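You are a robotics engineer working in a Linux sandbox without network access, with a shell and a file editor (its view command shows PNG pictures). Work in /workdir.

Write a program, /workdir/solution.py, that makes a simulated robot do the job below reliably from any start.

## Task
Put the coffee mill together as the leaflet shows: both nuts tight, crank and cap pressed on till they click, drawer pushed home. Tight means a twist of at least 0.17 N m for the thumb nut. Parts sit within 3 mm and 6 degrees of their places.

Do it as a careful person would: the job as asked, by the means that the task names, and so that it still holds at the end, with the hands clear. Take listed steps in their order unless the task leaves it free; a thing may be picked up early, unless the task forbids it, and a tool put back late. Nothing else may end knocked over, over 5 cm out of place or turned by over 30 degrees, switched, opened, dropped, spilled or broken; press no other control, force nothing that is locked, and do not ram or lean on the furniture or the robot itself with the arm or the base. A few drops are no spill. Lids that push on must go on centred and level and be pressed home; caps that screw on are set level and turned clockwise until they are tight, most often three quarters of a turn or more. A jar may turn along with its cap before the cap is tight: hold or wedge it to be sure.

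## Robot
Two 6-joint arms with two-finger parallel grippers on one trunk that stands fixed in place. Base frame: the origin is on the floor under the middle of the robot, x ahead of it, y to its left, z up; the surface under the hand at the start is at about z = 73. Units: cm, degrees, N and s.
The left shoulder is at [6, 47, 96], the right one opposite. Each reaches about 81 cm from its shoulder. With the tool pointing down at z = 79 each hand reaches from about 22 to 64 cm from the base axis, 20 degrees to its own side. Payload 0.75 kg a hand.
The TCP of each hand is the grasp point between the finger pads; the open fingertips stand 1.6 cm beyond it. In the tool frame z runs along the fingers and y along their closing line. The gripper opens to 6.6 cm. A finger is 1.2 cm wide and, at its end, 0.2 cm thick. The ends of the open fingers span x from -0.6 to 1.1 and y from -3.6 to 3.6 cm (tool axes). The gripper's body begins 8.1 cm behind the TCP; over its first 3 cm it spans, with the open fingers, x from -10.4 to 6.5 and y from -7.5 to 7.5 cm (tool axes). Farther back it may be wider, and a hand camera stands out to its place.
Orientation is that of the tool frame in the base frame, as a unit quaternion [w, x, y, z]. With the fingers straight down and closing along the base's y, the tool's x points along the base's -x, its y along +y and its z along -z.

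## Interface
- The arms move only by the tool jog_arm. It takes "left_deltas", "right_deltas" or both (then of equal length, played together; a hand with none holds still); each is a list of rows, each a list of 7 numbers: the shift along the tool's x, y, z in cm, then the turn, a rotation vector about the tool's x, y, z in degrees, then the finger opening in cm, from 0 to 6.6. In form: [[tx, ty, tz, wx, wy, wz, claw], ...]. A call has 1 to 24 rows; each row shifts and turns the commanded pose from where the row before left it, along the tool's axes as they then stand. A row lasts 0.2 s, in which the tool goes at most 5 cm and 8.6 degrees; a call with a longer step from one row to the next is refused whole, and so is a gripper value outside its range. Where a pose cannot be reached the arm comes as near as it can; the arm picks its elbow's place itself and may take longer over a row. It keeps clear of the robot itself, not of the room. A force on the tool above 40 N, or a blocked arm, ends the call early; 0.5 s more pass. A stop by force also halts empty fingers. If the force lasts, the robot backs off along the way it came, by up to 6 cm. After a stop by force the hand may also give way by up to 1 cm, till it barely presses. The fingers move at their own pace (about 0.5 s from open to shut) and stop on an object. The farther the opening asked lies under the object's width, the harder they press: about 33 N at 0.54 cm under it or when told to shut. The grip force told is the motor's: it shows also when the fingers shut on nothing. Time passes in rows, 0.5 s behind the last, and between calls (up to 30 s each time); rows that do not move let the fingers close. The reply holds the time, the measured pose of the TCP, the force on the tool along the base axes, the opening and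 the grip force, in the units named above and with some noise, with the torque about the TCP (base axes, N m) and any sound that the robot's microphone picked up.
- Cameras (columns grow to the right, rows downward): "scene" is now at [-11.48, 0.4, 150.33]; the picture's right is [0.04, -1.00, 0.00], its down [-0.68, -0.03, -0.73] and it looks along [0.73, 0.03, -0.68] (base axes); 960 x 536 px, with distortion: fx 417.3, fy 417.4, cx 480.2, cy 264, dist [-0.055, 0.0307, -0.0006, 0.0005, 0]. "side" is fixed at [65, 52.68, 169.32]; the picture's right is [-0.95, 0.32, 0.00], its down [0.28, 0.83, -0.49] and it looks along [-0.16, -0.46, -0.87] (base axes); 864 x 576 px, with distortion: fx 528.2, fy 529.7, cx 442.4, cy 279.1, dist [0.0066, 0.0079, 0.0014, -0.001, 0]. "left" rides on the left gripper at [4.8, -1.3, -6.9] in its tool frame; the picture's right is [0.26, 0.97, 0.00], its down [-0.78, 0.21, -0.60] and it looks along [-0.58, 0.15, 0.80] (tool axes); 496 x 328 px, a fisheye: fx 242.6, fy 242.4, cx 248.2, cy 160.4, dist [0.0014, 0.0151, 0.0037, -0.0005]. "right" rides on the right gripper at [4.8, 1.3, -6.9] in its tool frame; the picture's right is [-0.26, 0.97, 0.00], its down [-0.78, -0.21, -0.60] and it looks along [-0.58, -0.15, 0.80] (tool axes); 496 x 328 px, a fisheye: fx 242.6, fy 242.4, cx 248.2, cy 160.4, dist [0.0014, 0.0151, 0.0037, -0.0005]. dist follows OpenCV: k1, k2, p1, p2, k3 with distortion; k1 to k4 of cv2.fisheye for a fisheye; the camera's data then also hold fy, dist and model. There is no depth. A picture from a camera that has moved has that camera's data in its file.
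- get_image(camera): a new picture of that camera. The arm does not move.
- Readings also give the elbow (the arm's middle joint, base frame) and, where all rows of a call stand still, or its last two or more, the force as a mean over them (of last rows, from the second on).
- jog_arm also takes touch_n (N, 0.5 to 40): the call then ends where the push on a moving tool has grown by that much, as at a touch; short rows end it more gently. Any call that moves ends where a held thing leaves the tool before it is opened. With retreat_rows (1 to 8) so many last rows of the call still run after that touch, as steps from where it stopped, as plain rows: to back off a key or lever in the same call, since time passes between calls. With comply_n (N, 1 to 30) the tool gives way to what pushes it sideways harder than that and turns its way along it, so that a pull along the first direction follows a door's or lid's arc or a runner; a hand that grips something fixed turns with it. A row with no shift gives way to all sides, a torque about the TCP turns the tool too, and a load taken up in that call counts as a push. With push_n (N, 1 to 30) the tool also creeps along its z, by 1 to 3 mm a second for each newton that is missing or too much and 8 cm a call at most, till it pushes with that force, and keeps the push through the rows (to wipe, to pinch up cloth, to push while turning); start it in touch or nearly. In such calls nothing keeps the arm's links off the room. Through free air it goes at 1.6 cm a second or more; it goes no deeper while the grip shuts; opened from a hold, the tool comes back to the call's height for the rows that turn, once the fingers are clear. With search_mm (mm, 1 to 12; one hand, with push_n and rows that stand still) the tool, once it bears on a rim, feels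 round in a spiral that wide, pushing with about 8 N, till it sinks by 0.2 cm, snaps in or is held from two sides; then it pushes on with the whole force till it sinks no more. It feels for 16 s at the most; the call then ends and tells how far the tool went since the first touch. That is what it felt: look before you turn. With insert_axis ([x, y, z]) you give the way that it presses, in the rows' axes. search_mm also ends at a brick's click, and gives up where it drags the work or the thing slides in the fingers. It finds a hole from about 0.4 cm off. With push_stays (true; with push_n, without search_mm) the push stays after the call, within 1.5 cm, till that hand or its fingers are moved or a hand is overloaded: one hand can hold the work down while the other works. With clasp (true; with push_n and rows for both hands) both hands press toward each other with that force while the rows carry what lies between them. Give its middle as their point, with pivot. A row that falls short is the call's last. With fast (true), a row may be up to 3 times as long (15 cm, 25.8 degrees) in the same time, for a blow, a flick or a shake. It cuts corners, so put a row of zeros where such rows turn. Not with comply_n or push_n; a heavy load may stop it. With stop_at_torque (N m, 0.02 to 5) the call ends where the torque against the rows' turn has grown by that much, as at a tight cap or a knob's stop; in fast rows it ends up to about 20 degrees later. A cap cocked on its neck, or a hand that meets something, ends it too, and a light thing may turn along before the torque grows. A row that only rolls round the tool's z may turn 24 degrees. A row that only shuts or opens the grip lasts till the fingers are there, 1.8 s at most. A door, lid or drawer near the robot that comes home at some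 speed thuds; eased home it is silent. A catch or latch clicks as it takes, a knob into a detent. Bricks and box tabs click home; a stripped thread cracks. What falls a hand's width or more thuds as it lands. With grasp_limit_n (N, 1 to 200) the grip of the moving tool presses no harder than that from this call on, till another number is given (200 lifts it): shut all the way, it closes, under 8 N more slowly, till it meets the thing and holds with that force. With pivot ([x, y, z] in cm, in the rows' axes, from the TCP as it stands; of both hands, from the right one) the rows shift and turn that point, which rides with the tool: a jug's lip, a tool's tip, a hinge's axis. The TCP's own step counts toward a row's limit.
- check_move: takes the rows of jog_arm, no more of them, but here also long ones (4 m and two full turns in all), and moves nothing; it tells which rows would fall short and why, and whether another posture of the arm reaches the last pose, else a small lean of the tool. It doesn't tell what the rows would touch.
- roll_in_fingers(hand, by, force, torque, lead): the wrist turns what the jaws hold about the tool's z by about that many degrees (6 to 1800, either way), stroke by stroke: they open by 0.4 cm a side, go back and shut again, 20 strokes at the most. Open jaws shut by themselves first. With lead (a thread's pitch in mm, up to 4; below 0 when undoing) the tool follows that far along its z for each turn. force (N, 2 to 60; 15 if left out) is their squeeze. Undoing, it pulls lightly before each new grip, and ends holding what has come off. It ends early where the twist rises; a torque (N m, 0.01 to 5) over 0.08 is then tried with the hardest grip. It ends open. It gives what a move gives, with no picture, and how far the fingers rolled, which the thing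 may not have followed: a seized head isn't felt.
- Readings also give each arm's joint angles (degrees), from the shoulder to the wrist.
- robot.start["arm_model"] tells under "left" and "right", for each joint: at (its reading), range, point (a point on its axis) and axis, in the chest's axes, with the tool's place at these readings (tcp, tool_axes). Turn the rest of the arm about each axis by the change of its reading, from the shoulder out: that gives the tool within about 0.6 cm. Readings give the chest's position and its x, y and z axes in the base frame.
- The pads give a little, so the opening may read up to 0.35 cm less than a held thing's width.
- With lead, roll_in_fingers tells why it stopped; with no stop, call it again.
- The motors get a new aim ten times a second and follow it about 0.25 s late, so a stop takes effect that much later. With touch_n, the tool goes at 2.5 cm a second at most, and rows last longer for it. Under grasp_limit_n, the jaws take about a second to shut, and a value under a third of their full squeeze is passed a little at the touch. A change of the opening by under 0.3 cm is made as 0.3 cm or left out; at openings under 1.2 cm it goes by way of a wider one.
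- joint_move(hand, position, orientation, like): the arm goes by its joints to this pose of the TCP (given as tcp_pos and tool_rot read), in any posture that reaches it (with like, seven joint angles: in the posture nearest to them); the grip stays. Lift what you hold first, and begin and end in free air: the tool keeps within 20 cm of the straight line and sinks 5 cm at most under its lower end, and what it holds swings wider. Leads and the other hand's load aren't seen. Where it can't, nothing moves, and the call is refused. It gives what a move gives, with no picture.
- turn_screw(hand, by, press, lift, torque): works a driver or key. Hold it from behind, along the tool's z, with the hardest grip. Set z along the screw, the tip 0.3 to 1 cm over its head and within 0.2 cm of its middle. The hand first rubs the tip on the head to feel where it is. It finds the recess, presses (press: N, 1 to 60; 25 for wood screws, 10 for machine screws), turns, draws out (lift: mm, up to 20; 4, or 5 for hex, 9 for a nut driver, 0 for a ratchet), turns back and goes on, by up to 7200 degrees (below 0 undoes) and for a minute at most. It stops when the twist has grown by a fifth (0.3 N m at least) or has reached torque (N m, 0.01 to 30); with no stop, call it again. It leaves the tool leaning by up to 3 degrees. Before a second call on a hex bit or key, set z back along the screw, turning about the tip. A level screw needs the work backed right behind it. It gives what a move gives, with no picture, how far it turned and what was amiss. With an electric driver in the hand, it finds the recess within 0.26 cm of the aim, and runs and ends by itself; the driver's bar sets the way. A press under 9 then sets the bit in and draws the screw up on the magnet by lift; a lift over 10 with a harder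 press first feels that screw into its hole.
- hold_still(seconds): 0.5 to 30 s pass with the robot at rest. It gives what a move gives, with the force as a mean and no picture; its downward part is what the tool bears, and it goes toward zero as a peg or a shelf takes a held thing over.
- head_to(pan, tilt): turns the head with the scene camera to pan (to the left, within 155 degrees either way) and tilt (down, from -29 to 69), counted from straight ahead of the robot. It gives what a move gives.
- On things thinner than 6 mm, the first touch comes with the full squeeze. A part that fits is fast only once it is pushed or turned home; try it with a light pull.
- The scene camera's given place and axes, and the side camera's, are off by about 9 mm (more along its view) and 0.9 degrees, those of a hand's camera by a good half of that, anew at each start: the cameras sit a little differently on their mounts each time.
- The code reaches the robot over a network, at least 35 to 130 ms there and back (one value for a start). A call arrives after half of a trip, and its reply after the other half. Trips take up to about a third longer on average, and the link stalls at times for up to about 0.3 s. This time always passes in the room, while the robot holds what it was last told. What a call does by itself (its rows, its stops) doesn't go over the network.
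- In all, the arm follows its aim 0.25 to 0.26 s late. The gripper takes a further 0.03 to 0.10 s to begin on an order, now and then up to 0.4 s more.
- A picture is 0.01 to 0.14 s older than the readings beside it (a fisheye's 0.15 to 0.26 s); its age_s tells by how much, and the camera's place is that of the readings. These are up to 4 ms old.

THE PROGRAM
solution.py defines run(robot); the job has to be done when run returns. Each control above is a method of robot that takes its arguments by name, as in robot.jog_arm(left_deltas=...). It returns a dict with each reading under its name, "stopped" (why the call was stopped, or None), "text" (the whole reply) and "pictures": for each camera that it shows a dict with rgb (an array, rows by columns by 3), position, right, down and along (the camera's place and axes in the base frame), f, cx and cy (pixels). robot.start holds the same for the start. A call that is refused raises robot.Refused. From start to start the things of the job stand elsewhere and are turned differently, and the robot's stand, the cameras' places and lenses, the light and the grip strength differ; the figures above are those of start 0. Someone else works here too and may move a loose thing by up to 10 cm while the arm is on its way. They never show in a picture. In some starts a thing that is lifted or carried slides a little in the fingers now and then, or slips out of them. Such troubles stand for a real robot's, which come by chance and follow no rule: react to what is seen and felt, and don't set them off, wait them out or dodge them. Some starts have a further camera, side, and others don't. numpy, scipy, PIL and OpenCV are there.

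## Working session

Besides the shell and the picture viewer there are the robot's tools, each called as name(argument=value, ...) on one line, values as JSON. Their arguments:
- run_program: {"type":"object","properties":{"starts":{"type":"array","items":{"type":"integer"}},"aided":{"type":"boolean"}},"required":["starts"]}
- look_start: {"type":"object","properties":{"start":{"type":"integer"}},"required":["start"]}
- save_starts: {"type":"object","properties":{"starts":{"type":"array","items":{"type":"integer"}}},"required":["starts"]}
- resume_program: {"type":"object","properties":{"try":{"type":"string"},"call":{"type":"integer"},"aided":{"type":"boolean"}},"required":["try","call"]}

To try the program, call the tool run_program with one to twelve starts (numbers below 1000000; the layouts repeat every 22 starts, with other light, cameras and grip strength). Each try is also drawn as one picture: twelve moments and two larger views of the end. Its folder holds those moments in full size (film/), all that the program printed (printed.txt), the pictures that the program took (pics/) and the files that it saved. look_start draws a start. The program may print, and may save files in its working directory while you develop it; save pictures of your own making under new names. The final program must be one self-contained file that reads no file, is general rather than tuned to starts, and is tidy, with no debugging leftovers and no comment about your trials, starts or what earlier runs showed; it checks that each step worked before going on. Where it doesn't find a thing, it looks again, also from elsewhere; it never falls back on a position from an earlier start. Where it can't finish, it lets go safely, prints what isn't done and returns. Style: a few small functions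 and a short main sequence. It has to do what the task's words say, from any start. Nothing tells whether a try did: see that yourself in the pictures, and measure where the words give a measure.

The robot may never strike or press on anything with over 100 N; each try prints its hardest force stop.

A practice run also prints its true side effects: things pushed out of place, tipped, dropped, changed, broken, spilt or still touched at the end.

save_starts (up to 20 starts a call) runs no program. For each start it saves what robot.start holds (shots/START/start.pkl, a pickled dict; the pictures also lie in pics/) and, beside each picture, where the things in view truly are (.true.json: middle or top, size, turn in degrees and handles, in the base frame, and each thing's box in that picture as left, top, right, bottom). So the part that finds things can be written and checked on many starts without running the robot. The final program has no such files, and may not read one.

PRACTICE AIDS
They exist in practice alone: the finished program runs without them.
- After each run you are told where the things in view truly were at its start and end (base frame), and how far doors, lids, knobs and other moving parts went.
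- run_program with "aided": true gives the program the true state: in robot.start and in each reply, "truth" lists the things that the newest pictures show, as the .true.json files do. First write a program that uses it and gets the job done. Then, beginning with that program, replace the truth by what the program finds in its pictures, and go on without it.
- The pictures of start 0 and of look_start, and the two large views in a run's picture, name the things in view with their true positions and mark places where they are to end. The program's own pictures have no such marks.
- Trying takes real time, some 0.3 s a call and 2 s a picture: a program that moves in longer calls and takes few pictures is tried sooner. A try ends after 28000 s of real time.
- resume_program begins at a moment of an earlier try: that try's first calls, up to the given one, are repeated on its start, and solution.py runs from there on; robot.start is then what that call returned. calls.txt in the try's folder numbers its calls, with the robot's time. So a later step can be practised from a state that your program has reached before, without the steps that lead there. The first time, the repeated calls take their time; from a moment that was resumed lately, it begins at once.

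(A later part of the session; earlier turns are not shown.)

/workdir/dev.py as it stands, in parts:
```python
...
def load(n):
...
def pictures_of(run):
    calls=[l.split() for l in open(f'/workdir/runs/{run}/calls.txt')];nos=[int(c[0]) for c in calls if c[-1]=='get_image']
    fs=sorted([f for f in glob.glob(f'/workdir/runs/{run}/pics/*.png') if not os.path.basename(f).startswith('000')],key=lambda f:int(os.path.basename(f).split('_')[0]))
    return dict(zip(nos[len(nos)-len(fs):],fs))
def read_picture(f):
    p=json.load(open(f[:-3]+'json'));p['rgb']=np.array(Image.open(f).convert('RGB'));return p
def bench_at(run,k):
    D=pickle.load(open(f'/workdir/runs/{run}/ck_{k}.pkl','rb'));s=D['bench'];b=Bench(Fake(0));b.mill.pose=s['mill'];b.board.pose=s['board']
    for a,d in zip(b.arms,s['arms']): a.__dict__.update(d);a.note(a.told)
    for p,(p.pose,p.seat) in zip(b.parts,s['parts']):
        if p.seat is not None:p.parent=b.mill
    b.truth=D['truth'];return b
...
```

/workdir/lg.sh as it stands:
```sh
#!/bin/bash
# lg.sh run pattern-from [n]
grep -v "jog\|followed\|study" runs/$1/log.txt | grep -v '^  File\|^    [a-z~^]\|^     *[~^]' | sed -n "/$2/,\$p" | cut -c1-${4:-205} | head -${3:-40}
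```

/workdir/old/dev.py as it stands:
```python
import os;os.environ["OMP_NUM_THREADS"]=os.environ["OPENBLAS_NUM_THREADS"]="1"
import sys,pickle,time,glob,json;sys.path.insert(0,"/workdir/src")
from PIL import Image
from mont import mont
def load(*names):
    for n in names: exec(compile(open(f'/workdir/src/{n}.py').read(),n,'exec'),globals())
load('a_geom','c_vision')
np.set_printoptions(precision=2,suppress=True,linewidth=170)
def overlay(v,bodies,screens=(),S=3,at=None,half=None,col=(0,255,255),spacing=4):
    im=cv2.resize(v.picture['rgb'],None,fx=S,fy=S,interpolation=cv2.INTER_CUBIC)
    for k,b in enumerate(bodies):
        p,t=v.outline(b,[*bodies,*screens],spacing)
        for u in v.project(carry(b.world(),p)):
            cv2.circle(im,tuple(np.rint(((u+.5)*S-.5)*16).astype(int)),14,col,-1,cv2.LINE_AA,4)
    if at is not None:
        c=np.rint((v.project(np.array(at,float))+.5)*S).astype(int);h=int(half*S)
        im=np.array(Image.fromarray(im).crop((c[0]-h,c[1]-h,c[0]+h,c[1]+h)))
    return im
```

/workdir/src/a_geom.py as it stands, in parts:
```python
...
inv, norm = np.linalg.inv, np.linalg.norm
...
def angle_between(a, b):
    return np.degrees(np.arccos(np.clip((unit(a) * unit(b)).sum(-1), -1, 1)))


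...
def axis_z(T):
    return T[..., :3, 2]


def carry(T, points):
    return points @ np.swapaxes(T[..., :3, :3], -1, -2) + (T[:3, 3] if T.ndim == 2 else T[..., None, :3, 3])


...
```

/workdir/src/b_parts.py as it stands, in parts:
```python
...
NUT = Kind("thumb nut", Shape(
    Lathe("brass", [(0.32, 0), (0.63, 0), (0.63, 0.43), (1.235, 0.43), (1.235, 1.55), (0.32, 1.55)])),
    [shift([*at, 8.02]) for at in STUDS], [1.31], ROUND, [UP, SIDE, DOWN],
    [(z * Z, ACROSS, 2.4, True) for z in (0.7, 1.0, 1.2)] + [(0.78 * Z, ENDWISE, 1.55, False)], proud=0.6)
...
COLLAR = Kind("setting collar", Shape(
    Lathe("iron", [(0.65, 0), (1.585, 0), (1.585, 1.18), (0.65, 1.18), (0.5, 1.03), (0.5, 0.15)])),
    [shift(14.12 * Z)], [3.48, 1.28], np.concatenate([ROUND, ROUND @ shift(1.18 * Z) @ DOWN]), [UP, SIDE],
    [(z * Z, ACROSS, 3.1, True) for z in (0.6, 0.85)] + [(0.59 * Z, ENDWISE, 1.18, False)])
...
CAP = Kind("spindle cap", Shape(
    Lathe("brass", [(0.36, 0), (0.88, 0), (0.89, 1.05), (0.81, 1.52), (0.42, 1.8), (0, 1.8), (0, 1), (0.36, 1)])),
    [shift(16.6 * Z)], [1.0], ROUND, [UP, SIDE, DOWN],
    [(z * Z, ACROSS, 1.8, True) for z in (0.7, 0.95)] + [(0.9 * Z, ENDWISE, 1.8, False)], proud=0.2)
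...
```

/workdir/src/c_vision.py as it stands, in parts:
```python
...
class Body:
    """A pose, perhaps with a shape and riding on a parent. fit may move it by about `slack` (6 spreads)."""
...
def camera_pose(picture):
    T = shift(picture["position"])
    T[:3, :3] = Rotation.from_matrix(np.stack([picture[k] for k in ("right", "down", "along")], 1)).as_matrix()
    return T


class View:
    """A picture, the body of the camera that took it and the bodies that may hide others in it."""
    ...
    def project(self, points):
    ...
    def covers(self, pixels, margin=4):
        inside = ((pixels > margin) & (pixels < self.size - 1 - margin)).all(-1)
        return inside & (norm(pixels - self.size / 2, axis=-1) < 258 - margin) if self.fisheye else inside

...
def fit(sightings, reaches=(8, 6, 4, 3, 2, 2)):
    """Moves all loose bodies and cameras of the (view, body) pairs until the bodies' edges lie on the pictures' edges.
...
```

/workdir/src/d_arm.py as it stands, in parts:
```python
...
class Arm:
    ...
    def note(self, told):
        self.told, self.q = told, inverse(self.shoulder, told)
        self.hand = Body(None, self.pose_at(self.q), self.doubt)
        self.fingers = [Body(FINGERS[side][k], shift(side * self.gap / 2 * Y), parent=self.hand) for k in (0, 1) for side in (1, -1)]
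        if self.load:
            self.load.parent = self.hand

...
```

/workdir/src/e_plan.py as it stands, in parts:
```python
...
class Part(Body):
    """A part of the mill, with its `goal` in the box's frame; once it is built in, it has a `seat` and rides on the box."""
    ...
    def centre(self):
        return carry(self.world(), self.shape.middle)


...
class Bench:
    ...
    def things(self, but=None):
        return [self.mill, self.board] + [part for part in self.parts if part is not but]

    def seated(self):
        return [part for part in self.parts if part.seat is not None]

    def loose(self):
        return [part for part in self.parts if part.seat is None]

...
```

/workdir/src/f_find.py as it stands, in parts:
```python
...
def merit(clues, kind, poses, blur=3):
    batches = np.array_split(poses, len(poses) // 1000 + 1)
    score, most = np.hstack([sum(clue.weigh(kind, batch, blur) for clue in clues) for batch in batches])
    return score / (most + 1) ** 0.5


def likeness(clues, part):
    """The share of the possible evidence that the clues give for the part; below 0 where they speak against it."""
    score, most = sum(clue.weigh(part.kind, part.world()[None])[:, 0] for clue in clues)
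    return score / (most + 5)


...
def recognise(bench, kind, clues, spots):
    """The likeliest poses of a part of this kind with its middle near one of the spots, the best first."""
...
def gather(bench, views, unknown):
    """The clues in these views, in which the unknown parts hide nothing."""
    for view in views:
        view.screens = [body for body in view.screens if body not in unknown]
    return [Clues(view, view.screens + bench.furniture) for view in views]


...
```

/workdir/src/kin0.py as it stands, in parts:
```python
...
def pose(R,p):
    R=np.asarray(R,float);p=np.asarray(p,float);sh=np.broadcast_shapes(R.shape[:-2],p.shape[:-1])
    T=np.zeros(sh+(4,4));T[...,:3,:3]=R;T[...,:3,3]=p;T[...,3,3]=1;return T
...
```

```bash
cd /workdir; n=$(grep -n "TROUBLE in assemble the box is not" runs/040_start47/log.txt | cut -d: -f1); sed -n "$((n-45)),$((n+25))p" runs/040_start47/log.txt | grep -v followed | cut -c1-210
```

```text
 793 1798  135    jog r 8 claw 3.4  pos [59.81, -15.54, 84.07] F [-15.3, -3.5, 3.9] M [0.0, -0.11, -0.24] gap 3.43 0.1 
 793 1798  135   stroke 5 0 -0.0 0.24 3.43
 794 1801  135    jog r 8 claw 0.0  pos [59.31, -15.4, 83.9] F [6.1, 0.2, -7.4] M [0.08, -0.03, 0.27] gap 2.38 32.6 
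 795 1804  135    jog r 8 claw 3.4  pos [59.89, -15.53, 84.13] F [-14.9, -3.5, 3.3] M [-0.03, -0.11, -0.25] gap 3.37 0.0 
 795 1804  135   stroke 5 0 -0.0 0.27 3.37
 796 1807  135    jog r 8 claw 0.0  pos [59.31, -15.36, 83.94] F [8.7, 2.6, -8.8] M [0.03, -0.19, 0.25] gap 2.34 32.7 
 797 1809  135    jog r 8 claw 3.4  pos [59.8, -15.42, 84.21] F [-14.0, -3.4, 2.8] M [0.01, -0.12, -0.26] gap 3.43 0.1 
 797 1809  135   stroke 5 0 -0.0 0.25 3.43
 798 1811  135    jog r 8 claw 0.0  pos [59.4, -15.27, 84.07] F [9.5, 2.8, -7.9] M [0.07, -0.04, 0.4] gap 2.31 33.0 
 799 1813  135    jog r 8 claw 3.4  pos [59.84, -15.44, 84.08] F [-14.2, -3.9, 4.4] M [-0.02, -0.09, -0.26] gap 3.43 0.0 
 799 1813  135   stroke 5 0 -0.0 0.4 3.43
 800 1814  135   nut z 0.05 sup 0.77 true [ 4.3 -4.4  8.8] tilt 0 yaw 139.0 err [ 0.11 -0.03  0.05] box 0.48 mill [ 0.01 -0.29 -3.78]
 801 1816  135    jog r 8 claw 0.0  pos [59.36, -15.32, 83.98] F [13.1, 5.5, -11.0] M [0.11, -0.12, 0.39] gap 2.38 33.2 
 802 1818  135    jog r 8 claw 3.4  pos [59.76, -15.55, 84.09] F [-14.6, -3.3, 4.1] M [-0.05, -0.12, -0.28] gap 3.37 0.0 
 802 1818  135   stroke 5 0 -0.0 0.39 3.37
 803 1820  135    jog r 8 claw 0.0  pos [59.44, -15.23, 83.92] F [15.9, 6.6, -10.6] M [0.14, -0.13, 0.38] gap 2.38 33.2 
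 804 1822  135    jog r 8 claw 3.4  pos [59.8, -15.63, 84.1] F [-13.4, -4.1, 3.0] M [0.01, -0.1, -0.27] gap 3.37 0.1 
 804 1822  135   stroke 5 0 -0.0 0.38 3.37
 805 1824  135    jog r 8 claw 0.0  pos [59.35, -15.24, 84.04] F [16.3, 7.4, -11.3] M [0.09, -0.16, 0.48] gap 2.34 33.1 
 806 1826  135    jog r 8 claw 3.4  pos [59.73, -15.58, 84.08] F [-13.9, -4.1, 3.1] M [-0.02, -0.12, -0.28] gap 3.43 0.1 
 806 1826  135   stroke 5 0 -0.0 0.48 3.43
 807 1828  135    jog r 8 claw 0.0  pos [59.37, -15.3, 83.95] F [16.2, 6.7, -11.5] M [0.04, -0.14, 0.42] gap 2.34 33.0 
 808 1830  135    jog r 8 claw 3.4  pos [59.73, -15.55, 84.15] F [-13.8, -3.9, 3.6] M [-0.02, -0.12, -0.24] gap 3.43 0.0 
 808 1830  135   stroke 5 0 -0.0 0.42 3.43
 809 1832  135    jog r 8 claw 0.0  pos [59.37, -15.2, 84.02] F [16.7, 7.9, -10.7] M [0.23, -0.15, 0.35] gap 2.15 32.9 
 810 1834  135    jog r 8 claw 3.4  pos [59.71, -15.36, 84.14] F [-13.6, -3.9, 3.6] M [0.02, -0.11, -0.24] gap 3.37 0.0 
 810 1834  135   stroke 5 0 -0.0 0.35 3.37
 811 1835  135 TROUBLE in screw_down the box is not where it was
 811 1835  135 TROUBLE in assemble the box is not where it was
 811 1835  135 > recover 
 812 1836  135    jog l 3 claw 0.0  pos [55.49, -3.71, 84.67] F [-8.1, 4.8, -0.3] M [0.02, -0.16, 0.07] gap 0.0 25.9 
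 813 1837  135    jog l 2 claw 0.8  pos [55.46, -3.75, 84.74] F [-7.2, 4.1, 1.4] M [0.04, -0.15, 0.1] gap 0.79 0.0 
 814 1839  135    jog l 10 claw 0.8  pos [54.98, -1.99, 88.47] F [16.4, -12.4, -4.5] M [0.04, 0.14, -0.15] gap 0.79 0.1 
 815 1839  135    jog r 2 claw 3.4  pos [59.69, -15.34, 84.14] F [0.1, 0.9, -1.4] M [-0.2, -0.16, -0.18] gap 3.37 0.2 
 816 1840  135    jog r 2 claw 3.37  pos [59.69, -15.34, 84.15] F [0.4, 0.1, -0.9] M [-0.15, -0.14, -0.11] gap 3.37 0.7 
 817 1841  135    jog r 8 claw 3.37  pos [59.64, -17.45, 87.37] F [16.1, 4.7, -4.8] M [-0.05, -0.14, -0.26] gap 3.37 0.1 
 818 1842  135    jog l 24 claw 0.8  pos [37.73, 34.72, 103.15] F [8.2, -3.7, 1.4] M [-0.15, -0.2, 0.06] gap 0.79 0.0 
 819 1842  135    jog l 4 claw 0.8  pos [33.4, 39.2, 103.83] F [7.5, -2.2, 1.9] M [-0.11, -0.23, -0.02] gap 0.79 0.0 
 820 1843  135    jog r 6 claw 3.37  pos [58.56, -17.75, 98.14] F [15.7, 3.3, -1.5] M [-0.02, 0.07, 0.27] gap 3.37 0.1 
 821 1844  135    jog r 22 claw 3.37  pos [33.43, -40.18, 103.94] F [7.8, 2.1, 0.5] M [0.15, -0.24, -0.04] gap 3.37 0.0 
 821 1844  135 > assemble 
 823 1846  136   overview mill [-0.38 -0.64 -7.01] sup 0.59 board [55.5  -9.35 74.5 ] true [-0.4 -0.6 -7. ]
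 824 1846  136    jog r 2 claw 6.6  pos [33.39, -40.22, 103.91] F [1.9, 0.6, 1.9] M [0.01, 0.21, -0.01] gap 6.57 0.2 
 825 1847  136    jog r 19 claw 6.6  pos [55.16, -16.05, 98.62] F [-10.5, -5.8, -0.8] M [-0.19, 0.2, 0.03] gap 6.57 0.1 
 826 1847  136    jog r 7 claw 6.6  pos [56.98, -14.94, 87.14] F [-9.9, -5.2, 1.0] M [-0.06, 0.27, 0.03] gap 6.57 0.0 
 828 1848  136    jog r 7 claw 6.6  pos [55.54, -15.85, 99.04] F [12.8, 7.7, -0.1] M [0.15, -0.22, -0.07] gap 6.57 0.0 
```

```bash
cd /workdir; n=$(grep -n "TROUBLE in assemble the box is not" runs/040_start55/log.txt | cut -d: -f1); sed -n "$((n-30)),$((n+15))p" runs/040_start55/log.txt | grep -v followed | cut -c1-210
```

```text
 823 1790  123    jog r 8 claw 3.4  pos [60.65, -10.96, 84.74] F [-16.5, -5.5, 3.7] M [0.05, -0.07, -0.21] gap 3.44 0.0 
 823 1790  123   stroke 5 0 -0.0 0.27 3.44
 824 1790  123   nut z 0.06 sup 0.77 true [ 4.5 -4.4  8.8] tilt 0 yaw -105.0 err [-0.02  0.01  0.06] box 0.54 mill [ 0.14 -0.27 -2.32]
 825 1793  123    jog r 9 claw 0.0  pos [60.08, -11.27, 84.05] F [13.0, 6.7, -10.3] M [0.07, -0.01, 0.24] gap 2.36 32.9 
 826 1795  123    jog r 8 claw 3.4  pos [60.48, -10.92, 84.71] F [-15.2, -5.4, 3.0] M [0.08, -0.04, -0.18] gap 3.34 0.1 
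 826 1795  123   stroke 5 0 -0.0 0.24 3.34
 827 1797  123    jog r 9 claw 0.0  pos [60.14, -11.21, 84.0] F [12.8, 8.0, -10.7] M [0.14, -0.08, 0.02] gap 2.34 32.6 
 828 1799  123    jog r 8 claw 3.4  pos [60.66, -11.01, 84.69] F [-13.1, -3.9, 2.7] M [0.04, -0.06, -0.22] gap 3.44 0.0 
 828 1799  123   stroke 5 0 -0.0 0.02 3.44
 829 1801  123    jog r 8 claw 0.0  pos [60.09, -11.16, 84.0] F [15.8, 9.1, -11.5] M [0.04, -0.07, 0.24] gap 2.28 32.6 
 830 1803  123    jog r 8 claw 3.4  pos [60.53, -11.02, 84.84] F [-15.0, -5.1, 3.6] M [0.05, -0.08, -0.2] gap 3.38 0.1 
 830 1803  123   stroke 5 0 -0.0 0.24 3.38
 831 1806  123    jog r 8 claw 0.0  pos [60.06, -11.15, 84.12] F [15.5, 10.3, -11.7] M [0.07, -0.13, 0.36] gap 2.2 33.0 
 832 1808  123    jog r 8 claw 3.4  pos [60.52, -10.9, 84.74] F [-16.4, -5.0, 3.7] M [0.05, -0.03, -0.22] gap 3.4 0.1 
 832 1808  123   stroke 5 0 -0.0 0.36 3.4
 833 1810  123    jog r 9 claw 0.0  pos [60.12, -11.05, 84.04] F [16.0, 7.9, -11.0] M [-0.01, -0.04, 0.24] gap 2.09 33.3 
 834 1813  123    jog r 8 claw 3.4  pos [60.46, -10.78, 84.73] F [-16.7, -4.9, 3.8] M [0.05, -0.11, -0.19] gap 3.38 0.0 
 834 1813  123   stroke 5 0 -0.0 0.24 3.38
 835 1814  124 TROUBLE in screw_down the box is not where it was
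 835 1814  124 TROUBLE in assemble the box is not where it was
 835 1814  124 > recover 
 836 1815  124    jog l 3 claw 0.0  pos [54.72, 0.25, 83.66] F [0.4, -0.5, -1.6] M [-0.23, -0.08, 0.01] gap 0.0 23.6 
 837 1815  124    jog l 2 claw 0.8  pos [55.29, 0.88, 83.7] F [3.3, -2.9, -0.6] M [0.19, 0.05, -0.04] gap 0.8 0.2 
 838 1817  124    jog l 8 claw 0.8  pos [54.22, 1.83, 87.62] F [11.6, -11.3, -2.7] M [-0.09, -0.22, -0.04] gap 0.8 0.1 
 839 1817  124    jog r 2 claw 3.4  pos [60.45, -10.76, 84.74] F [-2.8, 0.6, -0.3] M [-0.12, -0.15, -0.12] gap 3.38 0.3 
 840 1818  124    jog r 2 claw 3.38  pos [60.45, -10.75, 84.75] F [-1.5, -0.7, -0.9] M [-0.16, -0.11, -0.15] gap 3.38 0.0 
 841 1819  124    jog r 8 claw 3.38  pos [60.33, -12.71, 88.14] F [18.8, 5.9, -5.2] M [0.03, -0.08, -0.21] gap 3.38 0.1 
 842 1820  124    jog l 24 claw 0.8  pos [33.11, 40.11, 104.23] F [7.4, -2.3, 3.3] M [-0.04, -0.23, 0.01] gap 0.8 0.1 
 843 1821  124    jog r 24 claw 3.38  pos [35.99, -36.64, 103.65] F [7.4, 2.7, 2.9] M [0.12, -0.13, -0.05] gap 3.38 0.1 
 844 1821  124    jog r 3 claw 3.38  pos [33.56, -39.21, 104.05] F [7.0, 2.7, 3.3] M [0.12, -0.15, -0.05] gap 3.38 0.0 
 844 1821  124 > assemble 
```

```bash
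cd /workdir; n=$(grep -n "TROUBLE in assemble the bean hopper" runs/040_start46/log.txt | cut -d: -f1); sed -n "$((n-75)),$((n+70))p" runs/040_start46/log.txt | grep -v "followed\|jog\|study" | cut -c1-210
```

```text
 326  697  109   measure bean hopper off [-0.07  0.05 10.86 -0.09  0.82  0.19] sup 0.69 box 0.71 lean [0.12 0.02] mill [ 0.04 -0.1   0.03] true [ 0.   0.  20.9] tilt 1 yaw -45.0 err [-0.03  0.05  0.25]
 328  699  109   eased True 2 [ 0.07 -0.05 -0.51] left [-0.06 -0.   -0.01  0.04 -0.25  0.24]
 330  701  109   measure bean hopper off [ 0.02 -0.04 10.34 -0.12  0.33 -0.06] sup 0.69 box 0.69 lean [-0.03 -0.22] mill [ 0.02 -0.12 -0.07] true [ 0.  -0.1 20.4] tilt 0 yaw -45.0 err [0.01 0.09 0.24]
 335  703  109   eased True 5 [-0.02  0.04 -0.84] left [ 0.02 -0.    0.04  0.03  0.04 -0.16]
 337  705  109   measure bean hopper off [-0.11 -0.    9.41 -0.34  0.07  0.02] sup 0.71 box 0.71 lean [ 0.01 -0.14] mill [ 0.02 -0.14 -0.09] true [-0.1  0.  19.5] tilt 0 yaw -45.0 err [0.   0.03 0.2 ]
 337  705  110 > pass_gate 2.27
 342  710  110   measure bean hopper off [-0.11 -0.08  3.16 -0.34  0.59 -0.17] sup 0.71 box 0.55 lean [ 0.24 -0.22] mill [ 0.05 -0.06 -0.16] true [-0.1 -0.1 13.3] tilt 0 yaw -45.0 err [0.04 0.06 0.15]
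 344  711  110   eased True 2 [ 0.11  0.08 -0.54] left [ 0.02 -0.03  0.13  0.03 -0.34 -0.05]
 346  713  110   measure bean hopper off [-0.12  0.04  2.44 -0.27  0.41  0.29] sup 0.70 box 0.54 lean [ 0.1  -0.21] mill [ 0.1  -0.07 -0.2 ] true [-0.1  0.  12.5] tilt 0 yaw -45.0 err [0.01 0.07 0.24]
 352  718  111   eased True 6 [ 0.12 -0.04 -0.67] left [-0.05  0.01 -0.01 -0.43  0.19  0.37]
 354  720  111   measure bean hopper off [ 0.01 -0.01  1.69  0.38 -0.28 -0.57] sup 0.70 box 0.57 lean [ 0.15 -0.21] mill [ 0.09 -0.05 -0.27] true [ 0.  -0.1 11.9] tilt 1 yaw -46.0 err [0.   0.07 0.08]
 354  720  111 > pass_gate 1.73
 359  732  112   measure bean hopper off [-0.06 -0.02  1.45 -0.29 -0.5  -0.29] sup 0.70 box 0.55 lean [ 0.2  -0.48] mill [ 0.07 -0.14 -0.23] true [-0.1  0.  11.7] tilt 0 yaw -45.0 err [ 0.02 -0.    0.04]
 359  732  112   eased True 0 [0.06 0.02 0.63] left [0.06 0.02 0.63 0.29 0.5  0.29]
 361  734  112   measure bean hopper off [-0.06 -0.01  1.44 -0.34 -0.52 -0.32] sup 0.70 box 0.56 lean [ 0.13 -0.5 ] mill [ 0.07 -0.17 -0.24] true [-0.1  0.  11.7] tilt 0 yaw -46.0 err [0.01 0.01 0.04]
 364  737  112   eased True 3 [ 0.06  0.01 -0.21] left [ 0.07 -0.04  0.13 -0.11 -0.12 -0.06]
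 366  739  113   measure bean hopper off [-0.14  0.02  1.07  0.1   0.3  -0.06] sup 0.69 box 0.57 lean [ 0.11 -0.46] mill [ 0.05 -0.18 -0.08] true [-0.1  0.  11.3] tilt 0 yaw -45.0 err [-0.02  0.01  0.06]
 368  741  113   measure bean hopper off [-0.15 -0.03  1.08 -0.14  0.29 -0.01] sup 0.70 box 0.56 lean [ 0.86 -1.29] mill [ 0.05 -0.16 -0.15] true [-0.1  0.  11.3] tilt 0 yaw -45.0 err [-0.03 -0.02  0.08]
 374  747  113   eased False 6 [ 0.15  0.03 -1.38] left [-0.13 -0.13 -0.47 -0.03  0.61 -0.32]
 376  749  114   measure bean hopper off [ 0.03  0.1   0.11 -0.06 -0.24  0.4 ] sup 0.68 box 0.62 lean [ 0.86 -1.22] mill [ 0.07 -0.15 -0.17] true [ 0.   0.1 10.3] tilt 0 yaw -45.0 err [0.02 0.   0.1 ]
 376  749  114 > let_go 
 381  753  114   sits bean hopper False [0.39 0.22] sup 0.76 306 true [ 0.   0.1 10.3] tilt 0 yaw -45.0 err [0.   0.09 0.38]
 381  753  114 TROUBLE in assemble the bean hopper does not sit in its place
 381  753  114 > recover 
 386  757  114 > assemble 
 386  757  114 > locate 
 388  759  114   overview mill [ 0.05 -0.04 -0.09] sup 0.57 board [55.35  0.98 75.12] true [0. 0. 0.]
 396  767  116   identify bean hopper True sup 0.68 [55.37  1.08 82.76] tilt 0.5@-178 yaw 135.6 true [ 0.   0.1 10.3] tilt 0 yaw -45.0 err [-0.05  0.04  0.02]
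 396  767  117   sits bean hopper True [0.11 0.13] sup 0.68 455 true [ 0.   0.1 10.3] tilt 0 yaw -45.0 err [ 0.  -0.1 -0. ]
 396  767  117 CHECKPOINT 3 call 396
 396  767  117 > assemble 
 396  767  117 > locate 
 399  771  117   overview mill [ 0.09 -0.03  0.  ] sup 0.61 board [55.35  0.97 75.12] true [0. 0. 0.]
 404  777  119   identify thumb nut True sup 0.82 [ 53.33 -26.84  75.11] tilt 0.9@-159 yaw -161.0 true [ -2.3 -27.9   0.8] tilt 0 yaw -16.0 err [-0.02  0.12 -0.03]
 404  777  119 > fetch 
 404  779  120 > pick right thumb nut tilt 49 az 78 v depth 0.90
 418  786  120   eased True 6 [-0.17 -0.06 -1.18] left [-0.04 -0.02 -0.01 -0.2   0.06 -0.04]
 419  787  120 > lift 
 421  789  120 > insert 
 425  799  121 > pass_gate 1.31
```

```bash
cd /workdir; ./lg.sh 040_start51 "CHECKPOINT 4 " 150 200 | grep -v "found \(burr\|hopper\|setting\|mill\|spindle\|grounds\)\|stroke"
```

```text
 556 1328  107 CHECKPOINT 4 call 556
 556 1328  107 > assemble 
 556 1328  107 > locate 
 562 1334  107   overview mill [ 0.11  0.28 -1.89] sup 0.62 board [55.41 -5.24 74.59] true [ 0.1  0.3 -2. ]
 569 1342  108   identify thumb nut True sup 0.71 [ 37.64 -15.97  74.65] tilt 179.6@80 yaw -117.3 true [-17.3 -11.9  -0.7] tilt 180 yaw -91.0 err [-0.07  0.11 -0.02]
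 569 1342  108 > fetch 
 569 1346  113 > pick right thumb nut tilt 54 az -45 v depth 0.45
 582 1356  113   eased True 4 [ 0.08 -0.   -0.95] left [-0.08  0.   -0.03 -0.01  0.11 -0.14]
 583 1357  113 > lift 
 585 1359  113 > set_down 
 594 1368  113   eased False 5 [-0.06  0.06 -1.49] left [-0.11 -0.16 -0.6  -0.33 -0.02  0.21]
 594 1368  113 > let_go 
 597 1370  113 > locate 
 601 1374  114   overview mill [ 0.11  0.28 -1.9 ] sup 0.62 board [55.41 -5.24 74.59] true [ 0.1  0.3 -2. ]
 601 1375  114 > survey 
 624 1396  115   overview mill [ 0.12  0.28 -1.9 ] sup 0.62 board [55.41 -5.24 74.59] true [ 0.1  0.3 -2. ]
 624 1407  125   found thumb nut [  3.48 -30.4    0.77] true [-4.4  4.4  8.8] tilt 0 yaw -179.0 err [  8.73 -34.91  -8.03]
 631 1416  125   identify thumb nut False sup 0.23 [ 58.64 -35.43  76.19] tilt 177.1@147 yaw 83.0 true [-4.4  4.4  8.8] tilt 0 yaw -179.0 err [  8.8  -34.64  -7.97]
 634 1420  126   overview mill [ 0.1   0.28 -1.91] sup 0.62 board [55.41 -5.24 74.59] true [ 0.1  0.3 -2. ]
 634 1420  126 > survey 
 657 1442  127   overview mill [ 0.1   0.28 -1.97] sup 0.62 board [55.41 -5.24 74.59] true [ 0.1  0.3 -2. ]
 657 1454  138   found thumb nut [  3.46 -30.45   0.77] true [-4.4  4.4  8.8] tilt 0 yaw -179.0 err [  8.77 -34.95  -8.03]
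 664 1462  139   identify thumb nut False sup 0.25 [ 58.46 -35.38  76.3 ] tilt 171.2@-8 yaw 107.9 true [-4.4  4.4  8.8] tilt 0 yaw -179.0 err [  8.82 -34.61  -7.85]
 667 1466  140   overview mill [ 0.07  0.29 -1.87] sup 0.60 board [55.41 -5.24 74.59] true [ 0.1  0.3 -2. ]
 667 1466  140 > survey 
 689 1485  141   overview mill [ 0.09  0.29 -1.89] sup 0.61 board [55.41 -5.24 74.59] true [ 0.1  0.3 -2. ]
 689 1494  149   found thumb nut [  3.58 -30.59   0.77] true [-4.4  4.4  8.8] tilt 0 yaw -179.0 err [  8.86 -35.1   -8.03]
 696 1502  150   identify thumb nut False sup 0.22 [ 58.32 -36.1   76.25] tilt 173.9@86 yaw 93.7 true [-4.4  4.4  8.8] tilt 0 yaw -179.0 err [  8.56 -35.25  -7.9 ]
 699 1505  151   overview mill [ 0.1   0.28 -1.89] sup 0.61 board [55.41 -5.24 74.59] true [ 0.1  0.3 -2. ]
 699 1505  151 > survey 
 722 1521  152   overview mill [ 0.1   0.28 -2.  ] sup 0.60 board [55.41 -5.24 74.59] true [ 0.1  0.3 -2. ]
 722 1533  163   found thumb nut [  3.43 -30.56   0.77] true [-4.4  4.4  8.8] tilt 0 yaw -179.0 err [  8.75 -35.05  -8.03]
 727 1538  164   identify thumb nut False sup 0.23 [ 58.53 -35.96  76.24] tilt 174.4@-75 yaw -171.4 true [-4.4  4.4  8.8] tilt 0 yaw -179.0 err [  8.84 -35.24  -7.91]
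 727 1538  164 TROUBLE in locate the thumb nut was not found
 727 1538  164 TROUBLE in fetch the thumb nut was not found
 727 1538  164 TROUBLE in assemble the thumb nut was not found
 727 1538  164 > recover 
 730 1540  164 > assemble 
 730 1540  164 > locate 
 732 1541  164   overview mill [ 0.1   0.29 -1.87] sup 0.61 board [55.41 -5.24 74.59] true [ 0.1  0.3 -2. ]
 739 1546  166   identify thumb nut False sup 0.26 [ 59.08 -35.56  76.18] tilt 177.7@158 yaw -51.2 true [-4.4  4.4  8.8] tilt 0 yaw -179.0 err [  9.26 -34.76  -7.98]
 742 1549  166   overview mill [ 0.09  0.28 -1.96] sup 0.59 board [55.41 -5.24 74.59] true [ 0.1  0.3 -2. ]
 742 1549  167 > survey 
 764 1563  168   overview mill [ 0.12  0.28 -1.95] sup 0.61 board [55.41 -5.24 74.59] true [ 0.1  0.3 -2. ]
 764 1574  177   found thumb nut [  3.59 -30.53   0.77] true [-4.4  4.4  8.8] tilt 0 yaw -179.0 err [  8.87 -35.02  -8.03]
 771 1580  178   identify thumb nut False sup 0.25 [ 58.45 -35.37  76.33] tilt 169.0@-84 yaw 31.8 true [-4.4  4.4  8.8] tilt 0 yaw -179.0 err [  8.69 -34.74  -7.81]
 774 1583  179   overview mill [ 0.11  0.28 -1.89] sup 0.61 board [55.41 -5.24 74.59] true [ 0.1  0.3 -2. ]
 774 1584  179 > survey 
 796 1599  180   overview mill [ 0.12  0.28 -1.96] sup 0.62 board [55.41 -5.24 74.59] true [ 0.1  0.3 -2. ]
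 796 1609  189   found thumb nut [  3.49 -30.4    0.77] true [-4.4  4.4  8.8] tilt 0 yaw -179.0 err [  8.77 -34.9   -8.03]
 803 1615  190   identify thumb nut False sup 0.26 [ 59.04 -35.56  76.15] tilt 178.7@-129 yaw 179.4 true [-4.4  4.4  8.8] tilt 0 yaw -179.0 err [  9.27 -34.77  -8.  ]
 806 1617  191   overview mill [ 0.07  0.29 -1.98] sup 0.58 board [55.41 -5.24 74.59] true [ 0.1  0.3 -2. ]
 806 1618  191 > survey 
 828 1631  192   overview mill [ 0.12  0.28 -1.95] sup 0.62 board [55.41 -5.24 74.59] true [ 0.1  0.3 -2. ]
 828 1638  199   found thumb nut [-23.29   2.22  -0.27] true [-23.3   1.2  -0.2] tilt 90 yaw -120.0 err [-0.21 -0.05 -0.08]
 833 1643  200   identify thumb nut True sup 0.67 [32.96 -2.95 74.34] tilt 90.5@150 yaw -120.0 true [-23.3   1.2  -0.2] tilt 90 yaw -120.0 err [-0.07  0.14 -0.07]
 833 1643  200 > fetch 
 833 1644  201 > pick right thumb nut tilt 37 az -38 v depth 0.45
 845 1649  201   eased True 3 [ 0.11 -0.04 -1.04] left [ 0.02  0.06 -0.03 -0.01 -0.2   0.13]
 846 1650  201 > lift 
 848 1651  201 > insert 
 852 1655  201 > pass_gate 1.31
 858 1660  202   measure thumb nut off [ 0.15  0.16  2.75 -0.32 -0.33  0.2 ] sup 0.71 box 0.70 lean [0.37 0.17] mill [ 0.01  0.26 -2.01] true [ 4.6 -4.3 11.4] tilt 1 yaw 169.0 err [0.03 0.09 0.14]
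 870 1664  202   eased True 12 [-0.15 -0.16 -1.09] left [ 0.01  0.02 -0.02 -0.15 -0.25  0.03]
 872 1665  202   measure thumb nut off [-0.14 -0.02  1.71 -0.11  0.4  -0.24] sup 0.71 box 0.66 lean [0.4  0.07] mill [ 0.01  0.26 -1.82] true [ 4.4 -4.5 10.4] tilt 0 yaw 169.0 err [-0.05 -0.01  0.1 ]
 877 1667  202   eased True 5 [ 0.14  0.02 -0.9 ] left [-0.    0.02 -0.07  0.04 -0.19 -0.02]
 879 1668  203   measure thumb nut off [-0.02 -0.03  0.9   0.23 -0.14  0.06] sup 0.72 box 0.67 lean [ 0.35 -0.  ] mill [ 0.01  0.27 -1.85] true [ 4.5 -4.4  9.6] tilt 0 yaw 169.0 err [-0.04 -0.03  0.1 
 881 1670  203   measure thumb nut off [-0.01 -0.03  0.85  0.44 -0.41  0.06] sup 0.70 box 0.67 lean [0.43 0.07] mill [ 0.01  0.27 -1.84] true [ 4.5 -4.4  9.6] tilt 0 yaw 169.0 err [-0.03 -0.02  0.04]
 884 1671  203   eased False 3 [ 0.01  0.03 -0.55] left [-0.07 -0.02 -0.41 -0.43  0.25  0.04]
 886 1673  203   measure thumb nut off [-0.05 -0.03  0.73  0.22 -0.03 -0.05] sup 0.71 box 0.67 lean [ 0.49 -0.05] mill [ 0.04  0.27 -1.75] true [ 4.5 -4.3  9.4] tilt 0 yaw 169.0 err [-0.07 -0.12  0.12
 886 1673  203 > let_go 
 891 1676  204   sits thumb nut True [0.75 0.02] sup 0.75 102 true [ 4.5 -4.3  9.4] tilt 0 yaw 169.0 err [-0.01 -0.09 -0.01]
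 891 1676  204 > screw_down 
 895 1679  204 > share_work 
 903 1684  205   eased False 4 [ 0.09  0.02 -1.77] left [-0.21  0.01 -0.89  0.37  0.45 -0.27]
 910 1693  205   nut z 0.66 sup 0.78 true [ 4.5 -4.3  9.4] tilt 0 yaw 169.0 err [-0.02 -0.09  0.06] box 0.58 mill [ 0.08  0.12 -1.69]
 915 1695  205   eased True 5 [ 0.15 -0.13 -1.45] left [ 0.01 -0.03 -0.03 -0.03  0.23 -0.11]
 926 1712  205   nut z 0.67 sup 0.76 true [ 4.5 -4.3  9.4] tilt 0 yaw 170.0 err [-0.03 -0.1   0.07] box 0.57 mill [ 0.13  0.09 -1.6 ]
 937 1732  206   nut z 0.62 sup 0.76 true [ 4.4 -4.4  9.3] tilt 0 yaw -30.0 err [ 0.07 -0.1   0.11] box 0.57 mill [ 0.12  0.09 -1.27]
 948 1753  206   nut z 0.58 sup 0.76 true [ 4.5 -4.4  9.3] tilt 0 yaw 132.0 err [-0.04  0.01  0.07] box 0.57 mill [ 0.08  0.03 -1.63]
 959 1775  206   nut z 0.53 sup 0.77 true [ 4.4 -4.5  9.2] tilt 0 yaw -68.0 err [0.06 0.01 0.13] box 0.59 mill [ 0.04 -0.04 -1.89]
 970 1796  206   nut z 0.46 sup 0.78 true [ 4.4 -4.5  9.2] tilt 0 yaw 93.0 err [0.06 0.01 0.06] box 0.57 mill [ 0.07 -0.03 -2.03]
 981 1817  207   nut z 0.41 sup 0.76 true [ 4.4 -4.5  9.1] tilt 0 yaw -106.0 err [0.06 0.01 0.1 ] box 0.56 mill [ 0.04 -0.09 -2.17]
```

```bash
cd /workdir; cat replay.py | head -60; cat t_a.py | head -40; ls runs/040_start51 | head -20; grep "found" runs/040_start51/log.txt | sed -n 11,40p | cut -c1-200
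```

```text
from dev import *
import dev
class Replay:
    "feeds a run's recorded replies and pictures back, whatever is asked"
    Refused=KeyError
    def __init__(s,run):
        s.rows,st=pickle.load(open(f'runs/{run}/rows.pkl','rb'));s.P=pictures_of(run);s.n=0;s.j=0
        s.start=dict(st,pictures={k:read_picture(f'runs/{run}/pics/000_{k}.png') for k in ('left','right')})
        s.kinds=[l.split()[-1] for l in open(f'runs/{run}/calls.txt') if l.split()[0].isdigit()]
    def upto(s,kind):
        while s.kinds[s.n]!=kind:
            s.j+=s.kinds[s.n]=='jog_arm';s.n+=1
        s.n+=1
    def jog_arm(s,**k):
        s.upto('jog_arm');s.j+=1;return s.rows[s.j-1][3]
    def head_to(s,**k): s.upto('head_to')
    def get_image(s,camera):
        s.upto('get_image');return dict(pictures={camera:read_picture(s.P[s.n])})
from dev import *
A=[]
for run in sorted(glob.glob('runs/040_start*')):
    rows,st=pickle.load(open(run+'/rows.pkl','rb'))
    for side in ('left','right'):
        sh=np.array([6.0,47 if side=='left' else -47,96])
        def told(d):
            T=shift(d[side+'_tcp_pos']);T[:3,:3]=Rotation.from_quat(np.roll(d[side+'_tool_rot'],-1)).as_matrix();return T
        C=np.eye(4);D=[]
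        for s,rs,o,d in rows:
            if s!=side: continue
            if o or d['stopped']: break
            for r in rs: C=C@shift(r[:3])@turn(r[3:6])
            q=inverse(sh,told(d));T=forward(sh,q);J=difference(forward(sh,q+np.eye(6)),T)
            D.append((C,q,J[:,:3]@d[side+'_ft_force']+np.radians(J[:,3:])@d[side+'_torque']*100,lag(q)[0],len(rs),J[:,:3]@d[side+'_ft_force']))
        D=D[:250]
        Cs,Q,tau,sag,n,tf=map(np.array,zip(*D));q0=inverse(sh,told(st));S0=forward(sh,q0+lag(q0)[0])
        f=lambda x:(inverse(sh,nudge(S0,x[:6])@Cs)-Q-sag+x[6:]*tau).ravel()
        r=least_squares(f,np.r_[np.zeros(6),SOFTNESS],loss='soft_l1',f_scale=.1);e=f(r.x).reshape(-1,6)
        print(run[5:],side,len(D),'x0',r.x[:6],'S',np.round(r.x[6:],3),'med',np.median(e,0),'mad',1.5*np.median(abs(e-np.median(e,0)),0))
calls.txt
ck_0.pkl
ck_1.pkl
ck_10.pkl
ck_2.pkl
ck_3.pkl
ck_4.pkl
ck_5.pkl
ck_6.pkl
ck_7.pkl
ck_8.pkl
ck_9.pkl
film
film.png
log.txt
o_0094_locate.jpg
o_0112_study.jpg
o_0120_measure.jpg
o_0129_measure.jpg
o_0136_measure.jpg
 624 1407  125   found thumb nut [  3.48 -30.4    0.77] true [-4.4  4.4  8.8] tilt 0 yaw -179.0 err [  8.73 -34.91  -8.03]
 624 1407  125   found hopper lid [ 13.04 -28.09   0.5 ] true [ 14.  -27.5   0.4] tilt 30 yaw -63.0 err [-0.11 -0.4   0.1 ]
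 624 1407  125   found setting collar [ -6.68 -33.07   0.59] true [ -5.6 -33.4   0.6] tilt 0 yaw 96.0 err [-0.05 -0.14 -0.01]
 624 1407  125   found mill crank [ 3.04 25.55  1.21] true [ 2.1 25.3  1.1] tilt 85 yaw 85.0 err [-0.04  0.06  0.11]
 624 1407  125   found spindle cap [-23.5    2.38  -0.6 ] true [  4.5 -30.6   0.9] tilt 0 yaw -142.0 err [-28.15  31.87  -1.5 ]
 624 1407  125   found grounds drawer [-15.91  15.25   1.46] true [-16.4  14.3   1.6] tilt 14 yaw -132.0 err [-0.1   0.09 -0.14]
 657 1454  138   found thumb nut [  3.46 -30.45   0.77] true [-4.4  4.4  8.8] tilt 0 yaw -179.0 err [  8.77 -34.95  -8.03]
 657 1454  138   found hopper lid [ 13.14 -28.01   0.34] true [ 14.  -27.5   0.4] tilt 30 yaw -63.0 err [ 0.03 -0.3  -0.06]
 657 1454  138   found setting collar [ -6.68 -33.07   0.59] true [ -5.6 -33.4   0.6] tilt 0 yaw 96.0 err [ 0.   -0.15 -0.01]
 657 1454  138   found mill crank [ 3.07 25.56  1.21] true [ 2.1 25.3  1.1] tilt 85 yaw 85.0 err [-0.02  0.08  0.11]
 657 1454  138   found spindle cap [-23.43   2.39  -0.6 ] true [  4.5 -30.6   0.9] tilt 0 yaw -142.0 err [-28.06  31.86  -1.5 ]
 657 1454  138   found grounds drawer [-15.83  15.1    1.45] true [-16.4  14.3   1.6] tilt 14 yaw -132.0 err [-0.02 -0.08 -0.15]
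 689 1494  149   found thumb nut [  3.58 -30.59   0.77] true [-4.4  4.4  8.8] tilt 0 yaw -179.0 err [  8.86 -35.1   -8.03]
 689 1494  149   found hopper lid [ 12.53 -27.82   0.64] true [ 14.  -27.5   0.4] tilt 30 yaw -63.0 err [-0.61 -0.15  0.24]
 689 1494  149   found setting collar [ -6.72 -33.1    0.59] true [ -5.6 -33.4   0.6] tilt 0 yaw 96.0 err [-0.07 -0.18 -0.01]
 689 1494  149   found mill crank [ 3.07 25.56  1.21] true [ 2.1 25.3  1.1] tilt 85 yaw 85.0 err [0.02 0.07 0.11]
 689 1494  149   found spindle cap [-23.38   2.41  -0.6 ] true [  4.5 -30.6   0.9] tilt 0 yaw -142.0 err [-28.    31.91  -1.5 ]
 689 1494  149   found grounds drawer [-15.9   15.28   1.44] true [-16.4  14.3   1.6] tilt 14 yaw -132.0 err [-0.07  0.12 -0.17]
 722 1533  163   found thumb nut [  3.43 -30.56   0.77] true [-4.4  4.4  8.8] tilt 0 yaw -179.0 err [  8.75 -35.05  -8.03]
 722 1533  163   found hopper lid [ 12.61 -27.8    0.63] true [ 14.  -27.5   0.4] tilt 30 yaw -63.0 err [-0.49 -0.1   0.23]
 722 1533  163   found setting collar [ -6.69 -33.05   0.69] true [ -5.6 -33.4   0.6] tilt 0 yaw 96.0 err [ 0.01 -0.13  0.09]
 722 1533  163   found mill crank [ 3.   25.61  1.21] true [ 2.1 25.3  1.1] tilt 85 yaw 85.0 err [-0.11  0.13  0.11]
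 722 1533  163   found spindle cap [-23.45   2.41  -0.6 ] true [  4.5 -30.6   0.9] tilt 0 yaw -142.0 err [-28.09  31.87  -1.5 ]
 722 1533  163   found grounds drawer [-15.9   15.28   1.43] true [-16.4  14.3   1.6] tilt 14 yaw -132.0 err [-0.11  0.09 -0.17]
 727 1538  164 TROUBLE in locate the thumb nut was not found
 727 1538  164 TROUBLE in fetch the thumb nut was not found
 727 1538  164 TROUBLE in assemble the thumb nut was not found
 764 1574  177   found thumb nut [  3.59 -30.53   0.77] true [-4.4  4.4  8.8] tilt 0 yaw -179.0 err [  8.87 -35.02  -8.03]
 764 1574  177   found hopper lid [ 13.09 -27.9    0.35] true [ 14.  -27.5   0.4] tilt 30 yaw -63.0 err [-0.05 -0.19 -0.05]
 764 1574  177   found setting collar [ -6.65 -33.08   0.59] true [ -5.6 -33.4   0.6] tilt 0 yaw 96.0 err [ 0.01 -0.16 -0.01]
```

```bash
cd /workdir; cat > t_b.py <<'E'
from dev import *
run='040_start51';P=pictures_of(run);b=bench_at(run,4)
b.head=Body(None,pickle.load(open(f'runs/{run}/ck_4.pkl','rb'))['bench']['head'])
for lo,hi in ((602,624),(635,657)):
    V=[]
    for n,f in P.items():
        if lo<=n<=hi:
            if 'scene' in f: V.append(View(read_picture(f),b.head,[b.mill,b.board]+b.seated()))
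            else:
                a=b.arms['right' in os.path.basename(f)];p=read_picture(f);a.gap=6.6;a.note(camera_pose(p)@inv(a.given_mount))
                V.append(View(p,Body(None,a.mount,parent=a.hand),b.things()+a.fingers));fit([(V[-1],b.mill),(V[-1],b.board)],(4,3,2))
    clues=gather(b,V,b.loose())
    for kind in (NUT,CAP,COLLAR):
        for spot in ((-23.4,2.3),(3.5,-30.5),(-6.7,-33.1)):
            T=recognise(b,kind,clues,np.array(spot)+b.random.normal(0,.5,(600,2)))[:1];pt=Part(kind,T[0])
            print(kind.name,spot,merit(clues,kind,T),'%.2f'%likeness(clues,pt),carry(inv(b.board.pose),pt.centre()),'tilt %.0f'%angle_between(axis_z(T[0]),Z))
    for p in b.loose(): print(p.kind.name,merit(clues,p.kind,p.pose[None]),'%.2f'%likeness(clues,p))
    c=carry(b.board.pose,np.array([-23.4,2.3,-.3]));c2=carry(b.board.pose,np.array([3.5,-30.5,.9]))
    ims=[overlay(v,[],S=4,at=x,half=20) for x in (c,c2) for v in V if v.covers(v.project(x[None]))[0]]
    Image.fromarray(np.concatenate(ims,1)).save('v/t.png')
E
python3 t_b.py
```

```text
thumb nut (-23.4, 2.3) [4.42] 0.41 [-23.4    2.42  -0.27] tilt 90
thumb nut (3.5, -30.5) [3.36] 0.40 [  3.44 -30.37   0.77] tilt 180
thumb nut (-6.7, -33.1) [1.7] 0.20 [ -6.81 -33.01   0.77] tilt 180
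spindle cap (-23.4, 2.3) [4.86] 0.52 [-23.4    2.43  -0.6 ] tilt 180
spindle cap (3.5, -30.5) [4.3] 0.65 [  3.59 -30.56   0.9 ] tilt 0
spindle cap (-6.7, -33.1) [0.71] 0.10 [ -6.95 -32.67   0.9 ] tilt 180
setting collar (-23.4, 2.3) [1.52] 0.13 [-23.71   2.09   0.05] tilt 90
setting collar (3.5, -30.5) [-1.51] -0.16 [  3.79 -30.26   0.59] tilt 0
setting collar (-6.7, -33.1) [6.15] 0.65 [ -6.68 -33.1    0.59] tilt 0
thumb nut [-5.83] -0.52
hopper lid [4.28] 0.37
setting collar [5.88] 0.62
mill crank [6.11] 0.34
spindle cap [3.95] 0.60
grounds drawer [14.42] 0.44
thumb nut (-23.4, 2.3) [4.98] 0.40 [-23.55   2.48  -0.73] tilt 180
thumb nut (3.5, -30.5) [4.32] 0.41 [  3.44 -30.45   0.77] tilt 180
thumb nut (-6.7, -33.1) [1.71] 0.18 [ -6.78 -33.02   0.77] tilt 180
spindle cap (-23.4, 2.3) [5.78] 0.58 [-23.41   2.46  -0.6 ] tilt 180
spindle cap (3.5, -30.5) [5.59] 0.69 [  3.52 -30.53   0.9 ] tilt 0
spindle cap (-6.7, -33.1) [0.55] 0.07 [ -6.36 -33.03   0.99] tilt 142
setting collar (-23.4, 2.3) [1.53] 0.11 [-23.65   2.33  -0.91] tilt 0
setting collar (3.5, -30.5) [-1.06] -0.09 [  3.18 -30.7    0.59] tilt 0
setting collar (-6.7, -33.1) [5.63] 0.54 [ -6.68 -33.06   0.59] tilt 0
thumb nut [-6.29] -0.51
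hopper lid [5.19] 0.38
setting collar [5.32] 0.51
mill crank [5.33] 0.39
spindle cap [5.23] 0.66
grounds drawer [14.75] 0.45
```

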